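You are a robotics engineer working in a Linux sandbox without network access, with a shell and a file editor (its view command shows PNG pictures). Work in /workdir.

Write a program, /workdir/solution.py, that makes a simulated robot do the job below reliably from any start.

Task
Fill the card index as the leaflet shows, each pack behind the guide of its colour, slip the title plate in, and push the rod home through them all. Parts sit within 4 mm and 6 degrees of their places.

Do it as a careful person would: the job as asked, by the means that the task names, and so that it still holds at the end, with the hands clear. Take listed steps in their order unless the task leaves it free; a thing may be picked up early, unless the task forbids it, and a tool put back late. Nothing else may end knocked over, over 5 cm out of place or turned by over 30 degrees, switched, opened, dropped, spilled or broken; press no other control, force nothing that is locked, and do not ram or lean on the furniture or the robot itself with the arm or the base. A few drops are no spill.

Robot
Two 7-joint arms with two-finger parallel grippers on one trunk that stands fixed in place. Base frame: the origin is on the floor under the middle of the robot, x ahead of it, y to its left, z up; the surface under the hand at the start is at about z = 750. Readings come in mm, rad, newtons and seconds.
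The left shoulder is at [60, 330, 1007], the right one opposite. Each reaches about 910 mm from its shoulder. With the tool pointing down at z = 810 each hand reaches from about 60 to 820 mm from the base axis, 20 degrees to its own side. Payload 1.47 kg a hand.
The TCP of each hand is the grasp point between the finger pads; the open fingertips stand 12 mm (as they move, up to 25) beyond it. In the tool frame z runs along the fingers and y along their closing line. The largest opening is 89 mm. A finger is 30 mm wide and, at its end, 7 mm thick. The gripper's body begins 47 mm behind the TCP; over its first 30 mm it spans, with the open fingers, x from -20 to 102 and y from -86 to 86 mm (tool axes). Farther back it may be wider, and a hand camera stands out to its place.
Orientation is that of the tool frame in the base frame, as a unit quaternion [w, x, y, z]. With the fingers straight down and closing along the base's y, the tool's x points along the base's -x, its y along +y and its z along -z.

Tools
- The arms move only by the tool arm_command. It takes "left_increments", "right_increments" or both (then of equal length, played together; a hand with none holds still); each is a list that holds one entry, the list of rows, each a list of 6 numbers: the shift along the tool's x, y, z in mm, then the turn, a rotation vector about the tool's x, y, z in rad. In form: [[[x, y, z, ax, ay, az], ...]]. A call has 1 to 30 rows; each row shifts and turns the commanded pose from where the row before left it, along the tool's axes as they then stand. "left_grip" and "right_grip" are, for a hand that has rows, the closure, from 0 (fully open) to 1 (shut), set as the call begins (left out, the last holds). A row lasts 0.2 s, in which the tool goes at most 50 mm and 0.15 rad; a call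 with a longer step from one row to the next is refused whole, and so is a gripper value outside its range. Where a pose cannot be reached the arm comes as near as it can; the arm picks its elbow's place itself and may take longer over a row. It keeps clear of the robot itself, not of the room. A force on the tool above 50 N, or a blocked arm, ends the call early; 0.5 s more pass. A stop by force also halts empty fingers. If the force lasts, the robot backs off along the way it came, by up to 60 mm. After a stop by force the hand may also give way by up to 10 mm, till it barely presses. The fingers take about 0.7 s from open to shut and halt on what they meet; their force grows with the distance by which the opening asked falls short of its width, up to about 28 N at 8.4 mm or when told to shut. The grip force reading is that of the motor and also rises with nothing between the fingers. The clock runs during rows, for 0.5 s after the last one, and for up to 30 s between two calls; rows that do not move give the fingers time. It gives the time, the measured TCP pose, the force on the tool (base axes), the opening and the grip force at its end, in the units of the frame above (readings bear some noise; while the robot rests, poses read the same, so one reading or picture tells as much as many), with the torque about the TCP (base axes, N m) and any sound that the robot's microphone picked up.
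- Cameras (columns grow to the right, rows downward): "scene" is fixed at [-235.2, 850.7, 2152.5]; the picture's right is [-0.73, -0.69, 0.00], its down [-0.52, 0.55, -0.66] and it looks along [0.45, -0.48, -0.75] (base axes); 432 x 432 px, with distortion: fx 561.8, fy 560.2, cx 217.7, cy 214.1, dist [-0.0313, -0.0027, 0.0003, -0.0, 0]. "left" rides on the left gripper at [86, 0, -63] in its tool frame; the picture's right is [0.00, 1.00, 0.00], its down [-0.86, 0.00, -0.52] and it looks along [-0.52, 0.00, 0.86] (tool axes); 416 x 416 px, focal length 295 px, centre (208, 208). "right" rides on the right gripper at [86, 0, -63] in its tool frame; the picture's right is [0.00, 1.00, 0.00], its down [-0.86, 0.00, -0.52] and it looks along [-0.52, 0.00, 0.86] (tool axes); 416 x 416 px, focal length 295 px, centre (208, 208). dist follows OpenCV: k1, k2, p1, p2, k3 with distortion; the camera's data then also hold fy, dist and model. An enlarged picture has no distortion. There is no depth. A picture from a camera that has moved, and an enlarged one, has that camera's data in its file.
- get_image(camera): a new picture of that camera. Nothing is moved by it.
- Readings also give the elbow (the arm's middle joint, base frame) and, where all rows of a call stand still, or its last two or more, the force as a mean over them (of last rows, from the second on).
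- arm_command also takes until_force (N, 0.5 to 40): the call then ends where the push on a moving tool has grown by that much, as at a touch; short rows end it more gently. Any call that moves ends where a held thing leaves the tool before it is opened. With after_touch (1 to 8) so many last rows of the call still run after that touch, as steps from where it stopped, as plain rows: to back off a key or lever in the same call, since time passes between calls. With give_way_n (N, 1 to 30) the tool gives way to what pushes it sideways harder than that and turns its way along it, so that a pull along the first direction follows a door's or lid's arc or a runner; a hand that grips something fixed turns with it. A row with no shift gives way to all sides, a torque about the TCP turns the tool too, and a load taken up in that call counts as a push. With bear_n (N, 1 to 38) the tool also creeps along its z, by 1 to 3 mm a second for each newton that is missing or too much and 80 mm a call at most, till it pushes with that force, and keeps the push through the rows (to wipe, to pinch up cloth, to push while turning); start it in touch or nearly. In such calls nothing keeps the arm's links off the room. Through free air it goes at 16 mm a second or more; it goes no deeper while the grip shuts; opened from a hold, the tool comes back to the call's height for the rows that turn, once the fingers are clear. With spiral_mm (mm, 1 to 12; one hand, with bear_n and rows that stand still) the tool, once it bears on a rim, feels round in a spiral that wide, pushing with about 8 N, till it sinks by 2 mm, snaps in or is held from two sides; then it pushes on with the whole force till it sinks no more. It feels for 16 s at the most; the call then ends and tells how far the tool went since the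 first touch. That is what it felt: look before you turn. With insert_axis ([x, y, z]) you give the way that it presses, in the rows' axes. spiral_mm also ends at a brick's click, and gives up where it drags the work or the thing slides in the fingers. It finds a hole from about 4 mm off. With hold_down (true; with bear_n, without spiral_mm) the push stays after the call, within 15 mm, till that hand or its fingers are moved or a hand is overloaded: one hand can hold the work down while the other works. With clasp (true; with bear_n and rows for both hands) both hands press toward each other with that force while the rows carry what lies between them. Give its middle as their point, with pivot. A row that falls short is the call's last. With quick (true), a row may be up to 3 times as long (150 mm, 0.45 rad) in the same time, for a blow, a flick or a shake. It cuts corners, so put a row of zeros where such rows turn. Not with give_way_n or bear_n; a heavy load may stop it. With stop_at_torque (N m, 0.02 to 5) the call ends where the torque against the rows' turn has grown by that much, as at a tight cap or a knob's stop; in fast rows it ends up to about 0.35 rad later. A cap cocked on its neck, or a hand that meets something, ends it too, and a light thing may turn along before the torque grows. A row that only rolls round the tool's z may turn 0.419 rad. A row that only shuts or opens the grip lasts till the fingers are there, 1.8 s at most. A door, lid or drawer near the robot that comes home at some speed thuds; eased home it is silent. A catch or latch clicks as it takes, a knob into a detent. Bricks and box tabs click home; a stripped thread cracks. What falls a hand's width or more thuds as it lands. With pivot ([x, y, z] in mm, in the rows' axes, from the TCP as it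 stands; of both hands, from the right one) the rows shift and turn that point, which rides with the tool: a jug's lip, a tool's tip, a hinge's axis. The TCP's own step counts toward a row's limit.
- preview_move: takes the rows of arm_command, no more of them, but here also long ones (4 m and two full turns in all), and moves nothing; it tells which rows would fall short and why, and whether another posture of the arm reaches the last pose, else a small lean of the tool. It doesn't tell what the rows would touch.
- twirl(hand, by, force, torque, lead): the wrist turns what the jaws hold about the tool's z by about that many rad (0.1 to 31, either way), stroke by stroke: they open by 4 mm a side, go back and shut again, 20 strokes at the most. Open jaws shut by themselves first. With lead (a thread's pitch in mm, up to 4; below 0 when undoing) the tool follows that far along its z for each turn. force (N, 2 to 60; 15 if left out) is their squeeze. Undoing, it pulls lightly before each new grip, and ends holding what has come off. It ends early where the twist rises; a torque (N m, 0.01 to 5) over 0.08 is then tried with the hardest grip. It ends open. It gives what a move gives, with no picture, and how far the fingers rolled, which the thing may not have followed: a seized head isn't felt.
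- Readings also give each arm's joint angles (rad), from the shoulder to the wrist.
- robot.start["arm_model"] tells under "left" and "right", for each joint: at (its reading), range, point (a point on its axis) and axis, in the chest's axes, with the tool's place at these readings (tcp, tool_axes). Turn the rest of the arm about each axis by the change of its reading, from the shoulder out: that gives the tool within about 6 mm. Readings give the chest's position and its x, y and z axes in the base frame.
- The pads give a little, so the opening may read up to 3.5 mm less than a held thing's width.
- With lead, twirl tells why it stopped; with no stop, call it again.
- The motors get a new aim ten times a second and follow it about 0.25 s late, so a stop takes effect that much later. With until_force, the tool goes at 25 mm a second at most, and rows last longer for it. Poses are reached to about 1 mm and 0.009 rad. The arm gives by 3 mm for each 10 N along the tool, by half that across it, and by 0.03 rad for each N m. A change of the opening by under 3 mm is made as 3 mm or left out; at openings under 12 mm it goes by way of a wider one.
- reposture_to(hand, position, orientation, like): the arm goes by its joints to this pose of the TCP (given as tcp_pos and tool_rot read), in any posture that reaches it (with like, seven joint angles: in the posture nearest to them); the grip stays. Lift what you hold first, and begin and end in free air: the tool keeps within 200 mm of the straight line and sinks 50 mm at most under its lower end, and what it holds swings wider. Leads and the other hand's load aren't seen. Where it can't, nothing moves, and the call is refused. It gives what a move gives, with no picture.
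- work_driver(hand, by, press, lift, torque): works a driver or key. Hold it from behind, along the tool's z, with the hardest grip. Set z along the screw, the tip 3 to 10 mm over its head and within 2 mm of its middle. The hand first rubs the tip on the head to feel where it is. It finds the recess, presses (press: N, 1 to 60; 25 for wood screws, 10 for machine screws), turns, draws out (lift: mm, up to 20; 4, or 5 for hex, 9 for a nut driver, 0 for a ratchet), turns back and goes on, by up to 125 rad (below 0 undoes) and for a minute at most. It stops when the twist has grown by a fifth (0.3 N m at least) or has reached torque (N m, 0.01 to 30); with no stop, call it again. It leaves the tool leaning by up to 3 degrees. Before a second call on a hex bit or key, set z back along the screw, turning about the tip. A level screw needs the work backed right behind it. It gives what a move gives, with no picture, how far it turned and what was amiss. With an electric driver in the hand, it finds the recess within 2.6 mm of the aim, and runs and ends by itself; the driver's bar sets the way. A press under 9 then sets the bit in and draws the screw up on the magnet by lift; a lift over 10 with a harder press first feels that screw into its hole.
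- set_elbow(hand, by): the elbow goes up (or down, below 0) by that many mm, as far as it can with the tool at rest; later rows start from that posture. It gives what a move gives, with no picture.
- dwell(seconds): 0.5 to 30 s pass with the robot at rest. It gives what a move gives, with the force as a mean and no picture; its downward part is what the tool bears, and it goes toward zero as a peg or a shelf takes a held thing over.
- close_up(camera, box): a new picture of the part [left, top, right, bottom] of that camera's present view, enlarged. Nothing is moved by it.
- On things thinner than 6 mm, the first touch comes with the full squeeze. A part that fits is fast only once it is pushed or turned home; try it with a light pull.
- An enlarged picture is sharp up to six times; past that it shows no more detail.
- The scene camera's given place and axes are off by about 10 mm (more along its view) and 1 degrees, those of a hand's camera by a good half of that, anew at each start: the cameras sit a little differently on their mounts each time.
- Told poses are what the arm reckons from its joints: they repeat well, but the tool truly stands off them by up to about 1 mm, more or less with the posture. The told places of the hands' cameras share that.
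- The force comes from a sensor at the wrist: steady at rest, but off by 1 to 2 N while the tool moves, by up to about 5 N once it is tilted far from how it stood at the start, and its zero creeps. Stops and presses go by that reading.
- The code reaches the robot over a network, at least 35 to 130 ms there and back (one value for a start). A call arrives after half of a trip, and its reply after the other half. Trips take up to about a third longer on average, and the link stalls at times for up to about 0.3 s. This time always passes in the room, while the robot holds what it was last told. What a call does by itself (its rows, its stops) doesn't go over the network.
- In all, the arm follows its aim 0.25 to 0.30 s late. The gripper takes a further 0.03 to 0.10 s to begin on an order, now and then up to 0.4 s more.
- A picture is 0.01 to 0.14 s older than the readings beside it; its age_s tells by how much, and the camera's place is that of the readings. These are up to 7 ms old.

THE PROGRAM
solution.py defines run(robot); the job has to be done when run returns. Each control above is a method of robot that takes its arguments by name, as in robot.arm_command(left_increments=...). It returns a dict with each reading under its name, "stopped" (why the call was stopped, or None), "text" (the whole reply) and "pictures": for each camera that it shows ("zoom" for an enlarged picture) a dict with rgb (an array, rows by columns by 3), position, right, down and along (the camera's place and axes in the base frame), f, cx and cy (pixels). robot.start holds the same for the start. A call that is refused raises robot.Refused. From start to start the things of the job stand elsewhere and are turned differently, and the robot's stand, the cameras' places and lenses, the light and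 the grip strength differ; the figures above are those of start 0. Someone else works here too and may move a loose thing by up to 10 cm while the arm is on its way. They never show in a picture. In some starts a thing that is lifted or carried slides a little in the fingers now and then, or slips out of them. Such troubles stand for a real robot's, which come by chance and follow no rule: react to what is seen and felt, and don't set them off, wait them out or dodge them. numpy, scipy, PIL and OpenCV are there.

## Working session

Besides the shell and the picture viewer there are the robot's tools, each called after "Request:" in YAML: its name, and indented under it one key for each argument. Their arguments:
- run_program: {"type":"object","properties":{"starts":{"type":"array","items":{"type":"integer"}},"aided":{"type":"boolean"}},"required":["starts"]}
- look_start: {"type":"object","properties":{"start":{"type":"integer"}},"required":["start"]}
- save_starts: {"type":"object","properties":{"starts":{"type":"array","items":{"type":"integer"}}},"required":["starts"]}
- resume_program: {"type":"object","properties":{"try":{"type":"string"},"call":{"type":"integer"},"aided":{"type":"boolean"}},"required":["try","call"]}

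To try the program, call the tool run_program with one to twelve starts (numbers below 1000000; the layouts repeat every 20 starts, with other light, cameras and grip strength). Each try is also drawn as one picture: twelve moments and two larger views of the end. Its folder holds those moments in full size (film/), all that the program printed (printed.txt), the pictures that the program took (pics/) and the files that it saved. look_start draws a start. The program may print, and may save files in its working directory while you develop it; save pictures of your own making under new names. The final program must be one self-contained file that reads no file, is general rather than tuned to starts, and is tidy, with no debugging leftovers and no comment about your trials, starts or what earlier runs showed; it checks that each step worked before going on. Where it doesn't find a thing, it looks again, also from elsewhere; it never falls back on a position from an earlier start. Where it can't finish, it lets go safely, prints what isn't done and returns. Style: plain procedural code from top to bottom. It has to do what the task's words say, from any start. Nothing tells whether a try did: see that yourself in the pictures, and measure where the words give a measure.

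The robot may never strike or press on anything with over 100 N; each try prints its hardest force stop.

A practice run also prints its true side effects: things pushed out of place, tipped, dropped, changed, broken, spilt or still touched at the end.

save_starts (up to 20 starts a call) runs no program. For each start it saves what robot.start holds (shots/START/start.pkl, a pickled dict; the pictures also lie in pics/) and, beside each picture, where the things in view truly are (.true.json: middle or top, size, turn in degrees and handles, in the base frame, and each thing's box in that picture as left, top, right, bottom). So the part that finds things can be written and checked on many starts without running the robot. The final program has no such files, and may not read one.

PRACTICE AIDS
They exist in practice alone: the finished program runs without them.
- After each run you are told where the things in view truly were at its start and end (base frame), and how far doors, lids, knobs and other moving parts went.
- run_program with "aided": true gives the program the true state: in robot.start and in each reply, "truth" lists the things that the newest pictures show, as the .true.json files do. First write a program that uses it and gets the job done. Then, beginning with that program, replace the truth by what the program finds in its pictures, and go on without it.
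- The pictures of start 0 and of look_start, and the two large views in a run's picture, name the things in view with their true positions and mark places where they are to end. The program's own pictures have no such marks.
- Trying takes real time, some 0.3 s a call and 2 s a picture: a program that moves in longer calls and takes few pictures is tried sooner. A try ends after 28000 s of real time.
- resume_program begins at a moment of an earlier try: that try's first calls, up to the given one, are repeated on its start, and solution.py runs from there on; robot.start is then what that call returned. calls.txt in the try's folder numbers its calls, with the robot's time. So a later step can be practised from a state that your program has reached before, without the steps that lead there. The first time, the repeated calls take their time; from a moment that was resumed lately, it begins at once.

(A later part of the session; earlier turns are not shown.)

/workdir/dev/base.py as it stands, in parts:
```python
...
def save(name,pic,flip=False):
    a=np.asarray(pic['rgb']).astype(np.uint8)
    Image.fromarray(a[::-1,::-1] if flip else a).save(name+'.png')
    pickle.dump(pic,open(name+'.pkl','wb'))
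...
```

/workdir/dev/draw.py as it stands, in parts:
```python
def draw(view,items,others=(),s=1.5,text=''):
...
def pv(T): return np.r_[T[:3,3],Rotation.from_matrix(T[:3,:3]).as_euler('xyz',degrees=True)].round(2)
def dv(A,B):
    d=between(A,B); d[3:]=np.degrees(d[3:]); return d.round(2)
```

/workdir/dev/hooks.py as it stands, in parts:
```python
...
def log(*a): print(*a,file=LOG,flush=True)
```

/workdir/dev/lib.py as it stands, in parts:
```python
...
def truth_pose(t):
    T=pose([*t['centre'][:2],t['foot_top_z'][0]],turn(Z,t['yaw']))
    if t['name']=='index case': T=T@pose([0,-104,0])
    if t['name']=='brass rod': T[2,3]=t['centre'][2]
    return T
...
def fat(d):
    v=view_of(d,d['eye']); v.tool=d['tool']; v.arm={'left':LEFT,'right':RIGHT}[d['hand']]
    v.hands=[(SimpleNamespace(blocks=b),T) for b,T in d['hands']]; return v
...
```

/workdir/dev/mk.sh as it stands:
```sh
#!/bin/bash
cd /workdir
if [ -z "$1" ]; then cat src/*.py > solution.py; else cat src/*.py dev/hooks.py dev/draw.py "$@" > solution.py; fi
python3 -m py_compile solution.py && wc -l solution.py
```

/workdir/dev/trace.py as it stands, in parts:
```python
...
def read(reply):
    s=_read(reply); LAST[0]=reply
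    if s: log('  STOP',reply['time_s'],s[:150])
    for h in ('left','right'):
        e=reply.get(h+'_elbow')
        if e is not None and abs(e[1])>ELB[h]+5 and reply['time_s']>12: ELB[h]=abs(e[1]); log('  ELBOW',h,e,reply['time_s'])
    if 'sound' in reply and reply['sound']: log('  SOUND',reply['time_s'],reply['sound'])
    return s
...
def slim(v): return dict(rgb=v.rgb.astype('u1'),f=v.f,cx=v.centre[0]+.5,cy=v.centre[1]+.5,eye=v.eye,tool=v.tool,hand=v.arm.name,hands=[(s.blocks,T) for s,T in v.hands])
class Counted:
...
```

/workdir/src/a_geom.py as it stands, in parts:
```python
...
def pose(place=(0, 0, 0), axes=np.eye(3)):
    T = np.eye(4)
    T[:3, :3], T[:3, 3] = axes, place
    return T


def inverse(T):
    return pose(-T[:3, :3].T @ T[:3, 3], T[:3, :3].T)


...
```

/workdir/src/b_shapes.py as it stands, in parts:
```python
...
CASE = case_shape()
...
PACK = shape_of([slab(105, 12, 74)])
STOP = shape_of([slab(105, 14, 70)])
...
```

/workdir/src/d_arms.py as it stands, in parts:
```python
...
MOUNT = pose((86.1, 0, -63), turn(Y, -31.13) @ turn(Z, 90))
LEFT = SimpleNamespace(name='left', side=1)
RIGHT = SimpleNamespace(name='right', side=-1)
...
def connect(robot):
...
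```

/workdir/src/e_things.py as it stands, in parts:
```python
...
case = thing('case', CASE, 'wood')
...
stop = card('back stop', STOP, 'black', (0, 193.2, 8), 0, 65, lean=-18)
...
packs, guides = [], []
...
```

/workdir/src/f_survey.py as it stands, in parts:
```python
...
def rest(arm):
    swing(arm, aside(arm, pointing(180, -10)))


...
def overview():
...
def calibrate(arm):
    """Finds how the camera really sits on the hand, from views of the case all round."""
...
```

```bash
cd /workdir && cat dev/lib.py dev/ed.py dev/draw.py dev/hooks.py dev/show.py dev/t7.py dev/mont.py; tail -40 runs/018_start25/log.txt; ls runs/018_start25 | head -80 | tr '\n' ' '; ls shots
```

```text
import glob, pickle, json, time, sys
from PIL import Image
for _f in sorted(glob.glob('/workdir/src/*.py')):
    exec(compile(open(_f).read(),_f,'exec'))
exec(open('/workdir/dev/draw.py').read())
def told_eye(p):
    return pose(p['position'],Rotation.from_matrix(np.column_stack([p['right'],p['down'],p['along']])).as_matrix())
def truth_pose(t):
    T=pose([*t['centre'][:2],t['foot_top_z'][0]],turn(Z,t['yaw']))
    if t['name']=='index case': T=T@pose([0,-104,0])
    if t['name']=='brass rod': T[2,3]=t['centre'][2]
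    return T
def sheet(ims,cols,out='/workdir/v/a.png'):
    ims=list(ims)
    while len(ims)%cols: ims.append(ims[0]*0)
    Image.fromarray(np.vstack([np.hstack(ims[i:i+cols]) for i in range(0,len(ims),cols)])).save(out)
np.set_printoptions(precision=2,suppress=True,linewidth=170)
def fat(d):
    v=view_of(d,d['eye']); v.tool=d['tool']; v.arm={'left':LEFT,'right':RIGHT}[d['hand']]
    v.hands=[(SimpleNamespace(blocks=b),T) for b,T in d['hands']]; return v
def refine(shape,samples,minw=15,prior=3.0,mirror=True):
    """samples: (views, T, others, slack). Offsets of each model line, with all poses free."""
    E=shape.edges; ax=abs(E[:,3:6]).argmax(1); P=E[:,:3].copy(); sg=np.ones((len(E),3))
    if mirror: sg[:,0]=np.where(P[:,0]<0,-1,1); sg[ax==0,0]=0; P[:,0]=abs(P[:,0])
    P[np.arange(len(E)),ax]=0
    keys,gid=np.unique(np.c_[ax,P.round(1)],axis=0,return_inverse=True); G=len(keys)
    rows=[]
    for views,T,others,slack in samples:
        T,q=fit(views,shape,T,slack,others)
        if q<0.45: continue
        A=[]
        for v in views:
            rays=E[:,:3]-apply(inverse(T),v.eye[:3,3]); sl=np.linalg.norm(np.cross(E[:,3:6],rays/np.linalg.norm(rays,axis=1,keepdims=True)),axis=1)
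            keep=unhidden(v,apply(T,E[:,:3]),[(shape,T),*others])&(sl>0.2)
            px,n,g=trace(v,shape,T,others)
            if len(px)!=keep.sum() or not len(px): continue
            pk,off=edge_peaks(v,px,n,np.arange(-5,5.1,.5)); A.append((g,pk,off,gid[keep],sg[keep]))
        if A: rows.append(([np.concatenate(c) for c in zip(*A)],slack))
    D=np.zeros((G,3)); steps=np.zeros((len(rows),6))
    for width in (2,1.5,1.2,1,.8,.7,.7):
        N=6*len(rows); H=np.zeros((3*G+N,)*2); b=np.zeros(3*G+N); W=np.zeros(G); C=np.zeros(G)
        for k,((g,pk,off,id_,s),slack) in enumerate(rows):
            pred=g@steps[k]+(g[:,:3]*s*D[id_]).sum(1)
            m=pk*np.exp(-.5*((off-pred[:,None])/width)**2); j=np.arange(len(g)),m.argmax(1); w=m[j]
            J=np.zeros((len(g),3*G+6)); 
            for c in range(3): J[np.arange(len(g)),3*id_+c]=g[:,c]*s[:,c]
            J[:,3*G:]=g; idx=np.r_[np.arange(3*G),3*G+6*k+np.arange(6)]
            H[np.ix_(idx,idx)]+=(J.T*w)@J; b[idx]+=(J.T*w)@off[j]; np.add.at(W,id_,w); np.add.at(C,id_,1)
            H[idx[-6:],idx[-6:]]+=1/slack**2
        H[np.arange(3*G),np.arange(3*G)]+=prior
        x=np.linalg.solve(H,b); D=x[:3*G].reshape(G,3); steps=x[3*G:].reshape(-1,6)
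    print(len(rows),'fits')
    for k,d,w,c in zip(keys,D,W,C):
        if c>minw: print('xyz'[int(k[0])],k[1:],'->',(k[1:]+d).round(2),'seen',round(w/c,2),int(c))
import re
def sub(f,a,b,n=1):
    p='/workdir/'+f; s=open(p).read(); assert s.count(a)>=1,(f,a); assert n!=1 or s.count(a)==1,('multi',f,a); open(p,'w').write(s.replace(a,b))
def redef(f,name,new):
    """replace the top-level def `name` by new text"""
    p='/workdir/'+f; s=open(p).read()
    m=re.search(r'^def '+name+r'\(.*?(?=^\S|\Z)',s,re.S|re.M); assert m,(f,name)
    m=re.search(r'^def '+name+r'\([^\n]*\n(?:(?:[ \t]+[^\n]*)?\n)*',s,re.M)
    old=m.group(0); tail=old[len(old.rstrip('\n')):]
    open(p,'w').write(s[:m.start()]+(new.strip('\n')+tail if new.strip() else '')+s[m.end():])
def draw(view,items,others=(),s=1.5,text=''):
    im=view.rgb/max(np.percentile(view.rgb,98),1); im=(255*np.clip(im,0,1)**0.8).astype('u1')
    im=cv2.resize(im,None,fx=s,fy=s,interpolation=cv2.INTER_CUBIC)
    for k,(shape,T) in enumerate(items):
        px,n,_=trace(view,shape,T,[o for o in list(others)+list(items) if o[1] is not T])
        for p in (px+0.5)*s-0.5:
            cv2.circle(im,(int(p[0]*16),int(p[1]*16)),8,[(0,255,255),(255,0,255),(0,255,0),(255,255,0)][k%4],-1,cv2.LINE_AA,4)
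    cv2.putText(im,text,(4,16),0,0.5,(255,255,0),1)
    return im
def pv(T): return np.r_[T[:3,3],Rotation.from_matrix(T[:3,:3]).as_euler('xyz',degrees=True)].round(2)
def dv(A,B):
    d=between(A,B); d[3:]=np.degrees(d[3:]); return d.round(2)


# ---- dev hooks
import pickle, time
from PIL import Image
np.set_printoptions(precision=2,suppress=True,linewidth=200)
def truth_pose(t):
    T=pose([*t['centre'][:2],t['foot_top_z'][0]],turn(Z,t['yaw']))
    if t['name']=='index case': T=T@pose([0,-104,0])
    if t['name']=='brass rod': T[2,3]=t['centre'][2]
    return T
LOG=open('log.txt','w')
def log(*a): print(*a,file=LOG,flush=True)
import sys,glob
from PIL import Image
run=sys.argv[1]; ims=[Image.open(f'/workdir/runs/{run}/f{int(n):03d}.jpg') if n.isdigit() else Image.open(sorted(glob.glob(f'/workdir/runs/{run}/film/*'))[int(n[1:]) if len(n)>1 else -1]).resize((624,624)) for n in sys.argv[2:]]
x=y=0; M=Image.new('RGB',(1872,624*4))
for im in ims:
    if x+im.size[0]>1872: x=0;y+=624
    M.paste(im,(x,y)); x+=im.size[0]
M.crop((0,0,1872 if y else x,y+624)).save('/workdir/v/a.png')
exec(open('/workdir/dev/lib.py').read())
ims=[]
FULL_RACK=joined((RACK,np.eye(4)),*[(PACK,pose((0,y,8))) for y in RACK_SLOTS])
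CARD=shape_of([slab(105,2.4,77.5)])
FULL_SORTER=joined((SORTER,np.eye(4)),*[(CARD,pose((0,y,8))) for y in SORTER_SLOTS[:6]])
for r in sys.argv[1:]:
    D=pickle.load(open(r+'/data.pkl','rb'))
    V=[view_of(d['pic'],d['tool']@MOUNT) for d in D]
    print([(t['name'],t['centre'],t['yaw']) for d in D[1::2] for t in d['truth'] if t['name'] in('index case','back stop','brass rod')])
    items=[]
    for name,shape,h,yaws,vs in (('case',CASE,750,np.arange(0,360,3.),V[:2]),('rack',FULL_RACK,750,np.arange(-90,90,3.),V[2:]),('sorter',FULL_SORTER,750,np.arange(0,360,3.),V[:2]),('stop',STOP,750,np.arange(-90,90,4.),V[2:]),('rod',ROD,770,np.arange(0,360,2.),V[:2])):
        t0=time.time(); P=sweep(vs,shape,h,yaws,4); t1=time.time()-t0; best=[]
        for p in P:
            T,q=fit(vs,shape,p,spread(4,4,4,.4,.4,2)); best.append((q,T))
            print(name,pv(p),pv(T),round(q,2),round(t1,1))
        items.append((shape,max(best,key=lambda b:b[0])[1]))
    ims+=[draw(v,items,s=1.1) for v in V]
sheet(ims,4)
import sys
from PIL import Image
def mont(files,out='v/a.png',size=600,cols=3):
    rows=(len(files)+cols-1)//cols
    M=Image.new('RGB',(size*min(cols,len(files)),size*rows))
    for i,f in enumerate(files):
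        im=Image.open(f).convert('RGB'); s=size/max(im.size)
        M.paste(im.resize((int(im.size[0]*s),int(im.size[1]*s)),Image.LANCZOS),((i%cols)*size,(i//cols)*size))
    M.save(out)
if __name__=='__main__':
    mont(sys.argv[3:],size=int(sys.argv[1]),cols=int(sys.argv[2]))
== orange pack call 106 t 146.8
  jaws 151.8 right 89 88.9 0.0 F [-0.2 -0.7 -0.7]
  jaws 152.8 left 26.0 26.5 0.1 F [ 0.4 -0.1  0. ]
  fit 023 pack l 0.9 d [ 0.66 -0.05  0.13  0.    0.02 -0.32] at [390.66 179.01 758.13   0.     0.02   4.68]
  fit 024 pack l 0.85 d [-0.15 -0.06  0.23  0.02  0.02 -0.07] at [390.52 178.93 758.36   0.02   0.04   4.61]
  settle left 1.1 [-0.11  0.28  0.14] 0.12 F [0.5 0.1 0.1] w 26.5 j3 0.028
  glide 160.4 left {'pace': 3, 'until_force': 4} miss [-0.14 -0.29 -0.44 -0.    0.11 -0.09] F [0.6 0.2 0.2] w 26.5 False
  jaws 161.6 left 0 12.0 27.8 F [0.9 0.3 0.4]
  fit 025 case l 0.78 d [-0.41 -1.78  0.09  0.08 -0.09 -0.21] at [377.47 -23.27 750.09   0.08  -0.09 -90.34]
  fit 026 case r 0.72 d [-0.02 -1.28 -0.64 -0.22  0.26 -0.35] at [376.19 -23.25 749.44  -0.14   0.18 -90.7 ]
  fit 027 pack lr 0.81 d [ 0.06  0.1  -0.47 -0.03  0.   -0.17] at [551.7  -24.8  869.33  -0.03  -0.16 -90.33]
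  glide 175.6 left {'pace': 5, 'until_force': 5} miss [ 0.14 -0.19 -0.45 -0.52 -0.   -0.01] F [ 0.9  0.2 -0.4] w 12.0 False
  fit 028 case l 0.75 d [-0.25 -0.12  0.32  0.02  0.1  -0.04] at [377.34 -23.03 750.32   0.02   0.1  -90.38]
  fit 029 case r 0.71 d [ 0.16 -1.25 -0.79 -0.18  0.14 -0.31] at [376.09 -23.18 749.53  -0.16   0.23 -90.7 ]
  fit 030 pack lr 0.82 d [ 0.08 -0.17 -0.33 -0.05  0.25  0.03] at [550.59 -24.53 810.9   -0.57   0.25 -90.3 ]
  settle left 4.6 [ 0.39 -0.09 -0.12] 0.15 F [ 0.8  0.2 -0.4] w 12.0 j3 0.122
  glide 184.6 left {'pace': 2, 'until_force': 5} miss [ 0.13 -0.32  0.32 -0.08 -0.09 -0.09] F [ 0.8  0.1 -0.5] w 12.0 False
  glide 186.8 left {'pace': 4, 'until_force': 7} miss [-0.27 -0.11  1.08 -0.08 -0.09 -0.09] F [ 0.8  0.1 -0.7] w 12.0 False
  jaws 188.0 left 21.0 21.6 0.1 F [ 0.5 -0.1  0.1]
  fit 031 case r 0.73 d [ 0.17 -0.07 -0.69 -0.19  0.12 -0.35] at [377.27 -23.19 749.63  -0.17   0.21 -90.74]
  fit 032 pack r 0.71 d [-0.33 -0.09  0.26 -0.06  0.01  0.  ] at [551.05 -23.88 758.63  -0.04   0.11 -90.38]
== orange guide call 145 t 197.3
  jaws 204.5 left 89 88.9 0.1 F [0.5 0.3 0. ]
  jaws 205.9 right 16.4 16.9 0.0 F [-0.1 -0.1 -0.4]
  fit 033 orange guide r 0.79 d [ 0.19  0.15  0.01  0.02  0.01 -0.23] at [ 504.22 -256.88  758.01    0.02    0.01  -10.23]
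  fit 034 orange guide r 0.81 d [-0.48  0.16  0.03  0.04 -0.   -0.12] at [ 503.77 -256.64  758.04    0.06    0.01  -10.34]
  settle right 1.1 [-0.26 -0.19  0.07] 0.27 F [ 0.  -0.1 -0.2] w 16.9 j3 0.07
  glide 213.5 right {'pace': 3, 'until_force': 4} miss [-0.12  0.27 -0.17  0.11 -0.01 -0.13] F [ 0.   0.2 -0.2] w 16.9 False
  jaws 214.7 right 0 2.3 24.4 F [ 0.1 -0.1  0. ]
  fit 035 case r 0.81 d [-1.18  0.07  0.47 -0.    0.08 -0.39] at [377.42 -21.85 750.47  -0.     0.08 -90.77]
  fit 036 case l 0.76 d [ 1.21  1.96 -0.84 -0.08  0.11  0.5 ] at [379.37 -23.09 749.63  -0.08   0.19 -90.27]
  fit 037 orange guide rl 0.65 d [-0.08  0.75  0.42  0.73 -0.02 -0.43] at [539.87 -23.63 870.83   1.05   0.15 -90.92]
  glide 228.6 right {'pace': 5, 'until_force': 5} miss [ 0.49  0.19  0.05 -0.25  0.02  0.15] F [ 0.  -0.1 -0.7] w 2.3 False
  fit 038 case r 0.77 d [ 0.27 -0.16  0.98 -0.04  0.1   0.01] at [377.26 -22.11 750.98  -0.04   0.1  -90.76]
  fit 039 case l 0.76 d [ 0.97  2.12 -1.26 -0.03  0.07  0.49] at [379.36 -23.11 749.71  -0.07   0.17 -90.27]
  fit 040 orange guide rl 0.68 d [ 0.09  0.14 -0.01 -0.05  0.17  0.01] at [536.9  -24.51 811.71  -0.3    0.15 -90.91]
  settle right 1.4 [-0.04 -0.47  0.22] 0.33 F [ 0.1  0.  -0.3] w 2.3 j3 0.091
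  STOP 234.1 stopped in row 6 (right hand): the force on the tool changed by as much as was asked; the commanded pose now lies on the row's line, as far along as t
  glide 234.1 right {'pace': 2, 'until_force': 5} miss [ 0.67 -0.42 -7.53 -0.05 -0.56 -0.02] F [-0.2 -0.1 -0.6] w 2.3 True
TROUBLE the orange guide did not go in
calls.txt cp106.pkl cp145.pkl cp45.pkl cp68.pkl f001.jpg f002.jpg f003.jpg f004.jpg f005.jpg f006.jpg f007.jpg f008.jpg f009.jpg f010.jpg f011.jpg f012.jpg f013.jpg f014.jpg f015.jpg f016.jpg f017.jpg f018.jpg f019.jpg f020.jpg f021.jpg f022.jpg f023.jpg f024.jpg f025.jpg f026.jpg f027.jpg f028.jpg f029.jpg f030.jpg f031.jpg f032.jpg f033.jpg f034.jpg f035.jpg f036.jpg f037.jpg f038.jpg f039.jpg f040.jpg film film.png log.txt overview.pkl pics printed.txt solution.py views.pkl 0
1
10
11
12
13
14
15
16
17
18
19
2
3
4
5
6
7
8
9
```

View /workdir/start0/pics/000_scene.png

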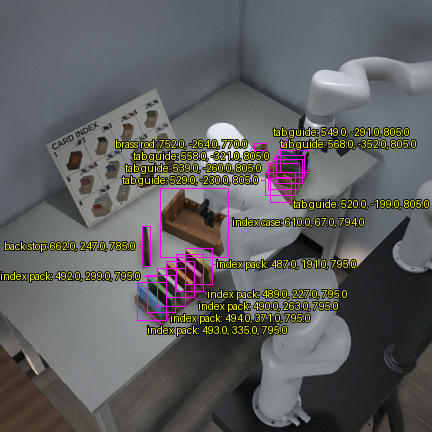

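```bash
cd /workdir && python3 dev/show.py 018_start25 37 38 39 40; grep -n "guide" runs/018_start23/log.txt | head -60; tail -3 runs/018_start25/calls.txt | cut -c1-600
```

```text
63:== orange guide call 143 t 206.0
66:  fit 032 orange guide r 0.6 d [ 0.65  0.51  0.04  0.49 -0.   -0.19] at [ 413.67 -247.53  758.04    0.49   -0.     -3.19]
67:  fit 033 orange guide r 0.54 d [ 2.35 -0.07 -0.05 -0.1   0.02 -0.67] at [ 416.02 -247.72  757.99    0.38    0.03   -3.86]
73:  fit 036 orange guide rl 0.64 d [-2.56  1.18  0.67  0.38 -0.1  -0.24] at [540.51  -6.29 869.81   0.78  -0.34 -90.08]
77:  fit 039 orange guide rl 0.65 d [ 0.21  0.31 -0.22  0.16 -0.22  0.01] at [538.47  -7.55 811.36   0.05  -0.16 -90.07]
83:  fit 041 orange guide l 0.58 d [ 0.2  -0.06 -0.35  0.06 -0.1  -0.  ] at [538.49  -7.85 758.31   0.1   -0.12 -89.72]
105:== green guide call 221 t 316.8
108:  fit 052 green guide r 0.66 d [ 1.7   0.29 -0.    0.38  0.01 -0.35] at [ 413.03 -279.75  758.      0.38    0.01   -3.35]
109:  fit 053 green guide r 0.59 d [ 1.02 -0.36 -0.03 -0.05  0.    0.24] at [ 414.03 -280.17  757.97    0.34    0.01   -3.11]
115:  fit 056 green guide rl 0.66 d [-2.25  1.59  0.3   0.67 -0.04 -0.12] at [512.85  -5.7  871.5    0.75  -0.28 -90.12]
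119:  fit 059 green guide rl 0.61 d [ 0.3   0.6  -0.24  0.28 -0.36  0.15] at [509.71  -7.83 810.57  -0.18  -0.56 -89.32]
125:  fit 061 green guide l 0.73 d [-0.57  0.08  0.24 -0.    0.14 -0.02] at [510.06  -6.51 759.03   0.01   0.09 -89.34]
147:== pink guide call 296 t 423.9
150:  fit 072 pink guide r 0.6 d [ 0.74  0.57 -0.01  0.83  0.   -0.04] at [ 417.12 -183.56  757.99    0.83    0.     -3.04]
151:  fit 073 pink guide r 0.63 d [-0.43 -0.11 -0.04 -0.36  0.01 -0.51] at [ 416.69 -183.64  757.95    0.47    0.02   -3.55]
157:  fit 076 pink guide rl 0.66 d [0.92 0.43 1.13 0.11 0.11 0.21] at [482.07  -8.22 870.73   0.11   0.11 -89.3 ]
161:  fit 079 pink guide rl 0.57 d [-0.24  0.06  0.32 -0.08  0.08  0.26] at [482.63  -7.98 811.75   0.03   0.18 -89.05]
167:  fit 081 pink guide l 0.72 d [-0.21 -0.02  0.24  0.06  0.14 -0.01] at [482.08  -7.26 759.13   0.13   0.04 -89.33]
189:== blue guide call 373 t 534.6
192:  fit 092 blue guide r 0.7 d [ 0.18 -0.33  0.01 -0.04 -0.   -0.01] at [ 408.14 -344.2   758.01   -0.04   -0.     -3.01]
193:  fit 093 blue guide r 0.61 d [-0.1   0.22  0.02  0.16 -0.02 -0.17] at [ 408.06 -343.98  758.03    0.11   -0.02   -3.17]
199:  fit 096 blue guide rl 0.66 d [-0.46  0.93  0.79  0.33  0.06  0.08] at [455.24  -6.78 870.3    0.41  -0.03 -89.44]
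203:  fit 099 blue guide rl 0.62 d [ 0.11  0.22 -0.14  0.01 -0.37  0.21] at [453.26  -8.1  811.13  -0.22  -0.23 -89.23]
209:  fit 101 blue guide l 0.69 d [-0.02 -0.04  0.13  0.03 -0.77  0.05] at [454.31  -7.86 759.19   0.13  -0.83 -89.24]
231:== yellow guide call 452 t 649.5
234:  fit 112 yellow guide r 0.66 d [ 0.66  0.25  0.    0.    0.02 -0.08] at [ 415.34 -215.83  758.      0.      0.02   -3.08]
235:  fit 113 yellow guide r 0.61 d [-0.1  -0.33 -0.03  0.07 -0.02  0.27] at [ 415.23 -216.16  757.98    0.07   -0.01   -2.81]
241:  fit 116 yellow guide rl 0.68 d [ 0.73  1.59  0.56  0.77 -0.09 -0.11] at [428.73  -8.26 870.57   1.01   0.16 -89.63]
245:  fit 119 yellow guide rl 0.65 d [-0.48  0.91 -0.47  0.38  0.2   0.05] at [427.33  -8.48 810.61   0.1    0.04 -89.58]
251:  fit 121 yellow guide l 0.7 d [-0.68 -0.06  1.08  0.02 -0.08 -0.01] at [425.9   -6.83 759.17   0.07   0.09 -89.43]
273:== grey guide call 531 t 763.5
276:  fit 132 grey guide r 0.66 d [ 1.02  0.1  -0.01 -0.05  0.01  0.32] at [ 410.68 -311.87  757.99   -0.05    0.01   -2.68]
277:  fit 133 grey guide r 0.54 d [-0.02  0.58  0.07  0.39 -0.    0.21] at [ 410.68 -311.29  758.06    0.33    0.     -2.47]
283:  fit 136 grey guide rl 0.56 d [0.73 0.81 1.15 0.11 0.24 0.2 ] at [399.64  -9.02 870.85   0.11   0.07 -89.32]
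287:  fit 139 grey guide rl 0.6 d [-0.21  0.15 -0.9   0.02 -0.13  0.19] at [398.58  -8.51 810.76   0.12  -0.05 -89.13]
293:  fit 141 grey guide l 0.7 d [-0.56  0.    1.11 -0.05  0.41 -0.02] at [398.54  -7.68 759.6    0.14   0.43 -89.44]
171 230.8 s close_up
172 232.1 s arm_command
173 234.1 s arm_command
```

View /workdir/v/a.png

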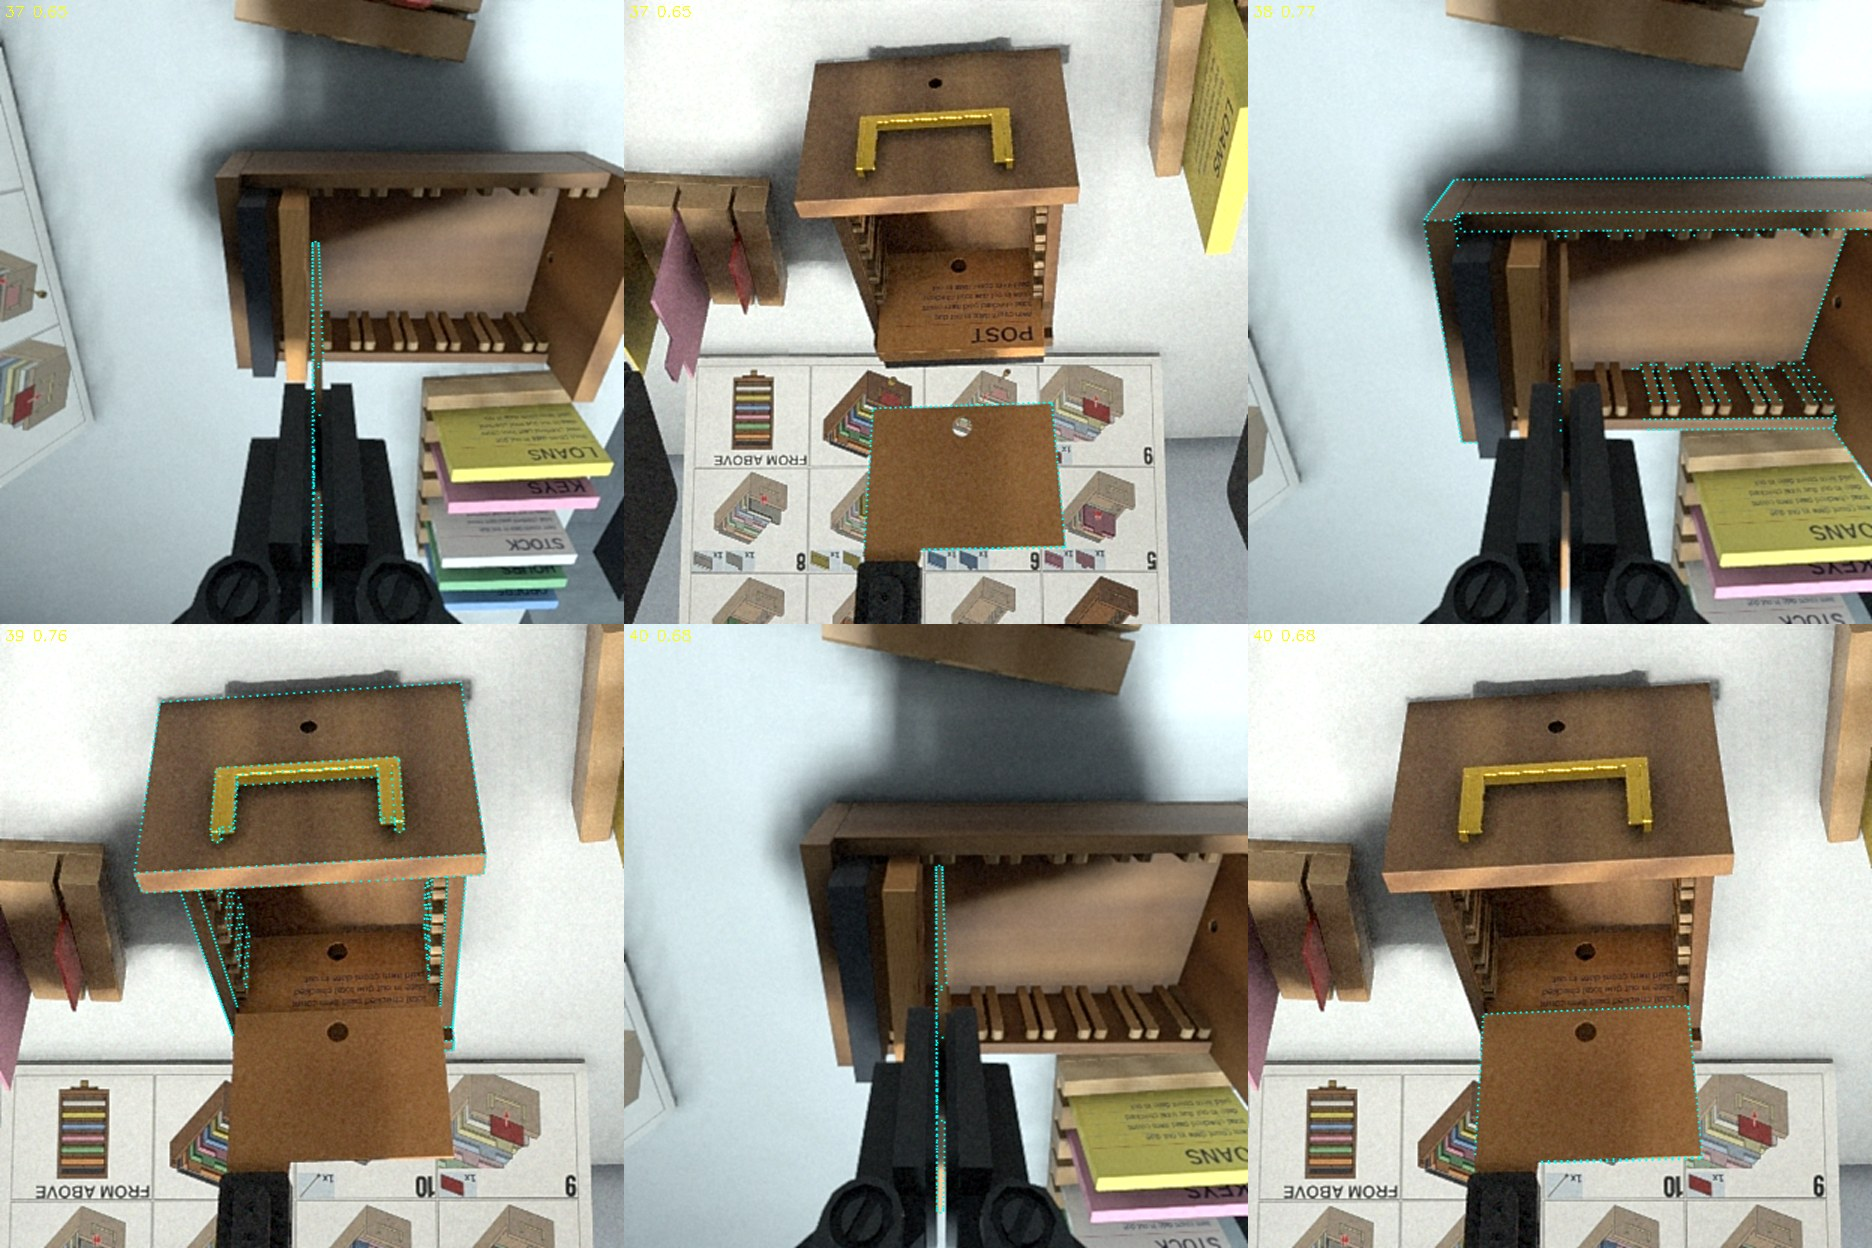

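```bash
cd /workdir && cat > dev/t9.py <<'E'
exec(open('/workdir/dev/lib.py').read())
V=[fat(d) for d in pickle.load(open('runs/018_start25/views.pkl','rb'))]
own,oth=V[-2:]
C=pose((377.26,-22.11,750.98),Rotation.from_euler('xyz',[-0.04,0.1,-90.76],degrees=True).as_matrix())
G=pose((536.9,-24.51,811.71),Rotation.from_euler('xyz',[-0.3,0.15,-90.91],degrees=True).as_matrix())
print(pv(inverse(C)@G),pv(inverse(C)@oth.eye),pv(inverse(C)@own.eye), oth.f, own.f)
g=guides[0].shape
O=[(STOP,C@stop.seat),(PACK,C@packs[0].seat)]
def crop(v,items,box,s):
    im=draw(v,items,O,s=s); a=draw(v,[],s=s)
    x0,y0,x1,y1=[int(b*s) for b in box]; return np.hstack([a[y0:y1,x0:x1],im[y0:y1,x0:x1]])
a=crop(oth,[(CASE,C),(g,G)],(110,180,330,300),4)
b=crop(own,[(CASE,C),(g,G)],(150,130,260,300),8)[:900]
Image.fromarray(np.vstack([a,b])).save('v/a.png')
E
python3 dev/t9.py
```

```text
[  0.18 159.62  60.84  -0.26   0.05  -0.15] [ -23.5  -240.16  273.45  125.75   -0.21  175.21] [119.82 161.44 224.59 148.68  -0.35 -90.27] 583.8 294.7
```

View /workdir/v/a.png

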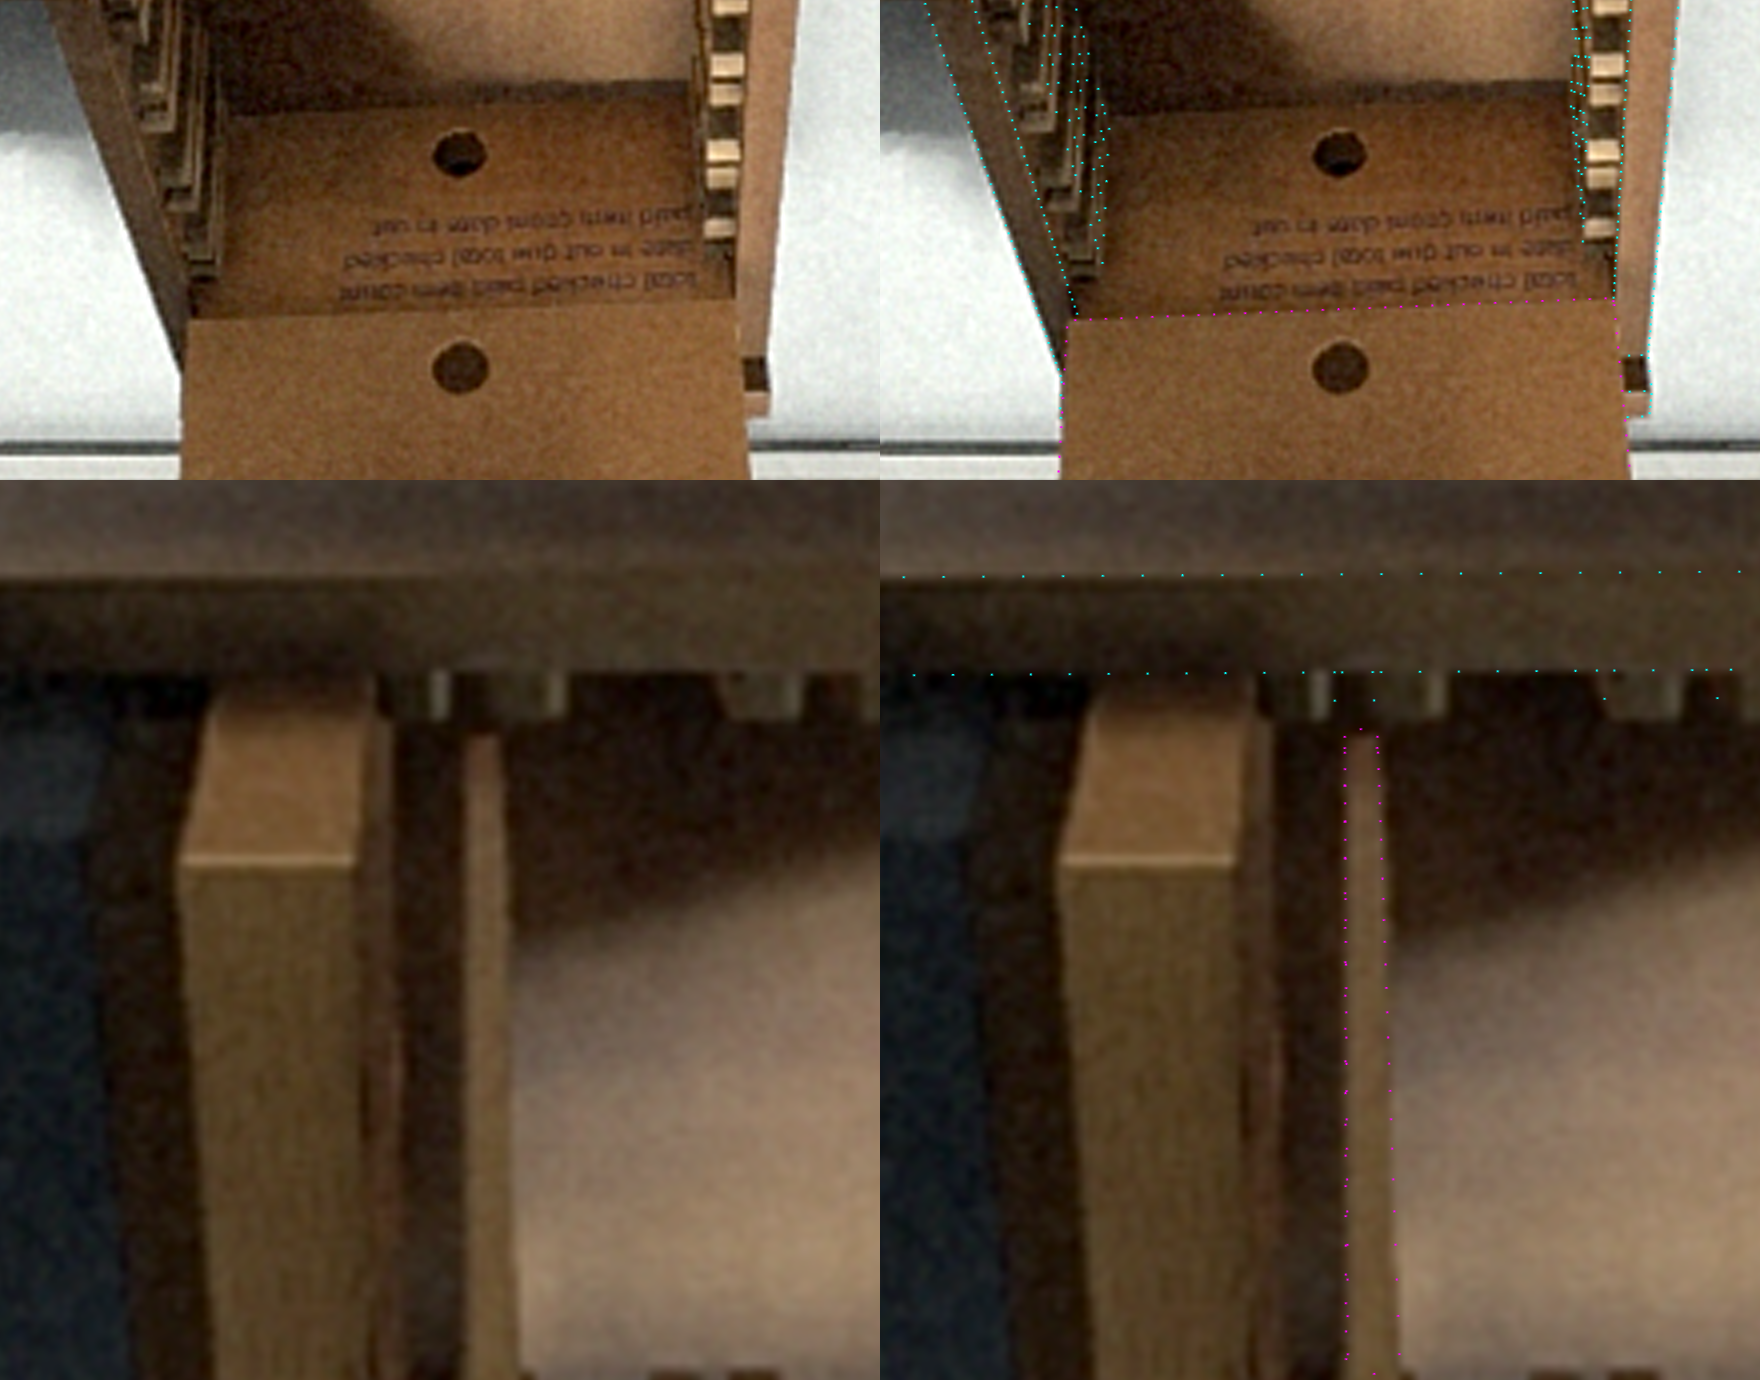

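```bash
cd /workdir && cat > dev/collect2.py <<'E'
def truths():
    out={}
    for cam in ('left','right','scene'):
        for t in LEFT.robot.get_image(camera=cam)['truth']: out[t['name'],tuple(t['centre'])]=t
    return list(out.values())
def run(robot):
    global DRAW
    DRAW=False
    connect(Counted(robot))
    for arm in (RIGHT,LEFT): rest(arm)
    views=overview(); TR=truths()
    scene=robot.get_image(camera='scene')['pictures']['scene']
    def named(n): return sorted([truth_pose(t) for t in TR if t['name']==n],key=lambda T:T[1,3])
    case.local=named('index case')[0]
    try:
        for arm in (RIGHT,LEFT): calibrate(arm); log('mount',dv(MOUNT,arm.mount),pv(case.local))
    except Trouble as e: print(e)
    pickle.dump(dict(views=[slim(v) for v in views],mounts={a.name:a.mount for a in (LEFT,RIGHT)},truth=TR,scene=scene,cal=[slim(v) for v in VIEWS[4:]]),open('overview.pkl','wb'))
E
dev/mk.sh dev/trace.py dev/collect2.py
```

```text
982 solution.py
```

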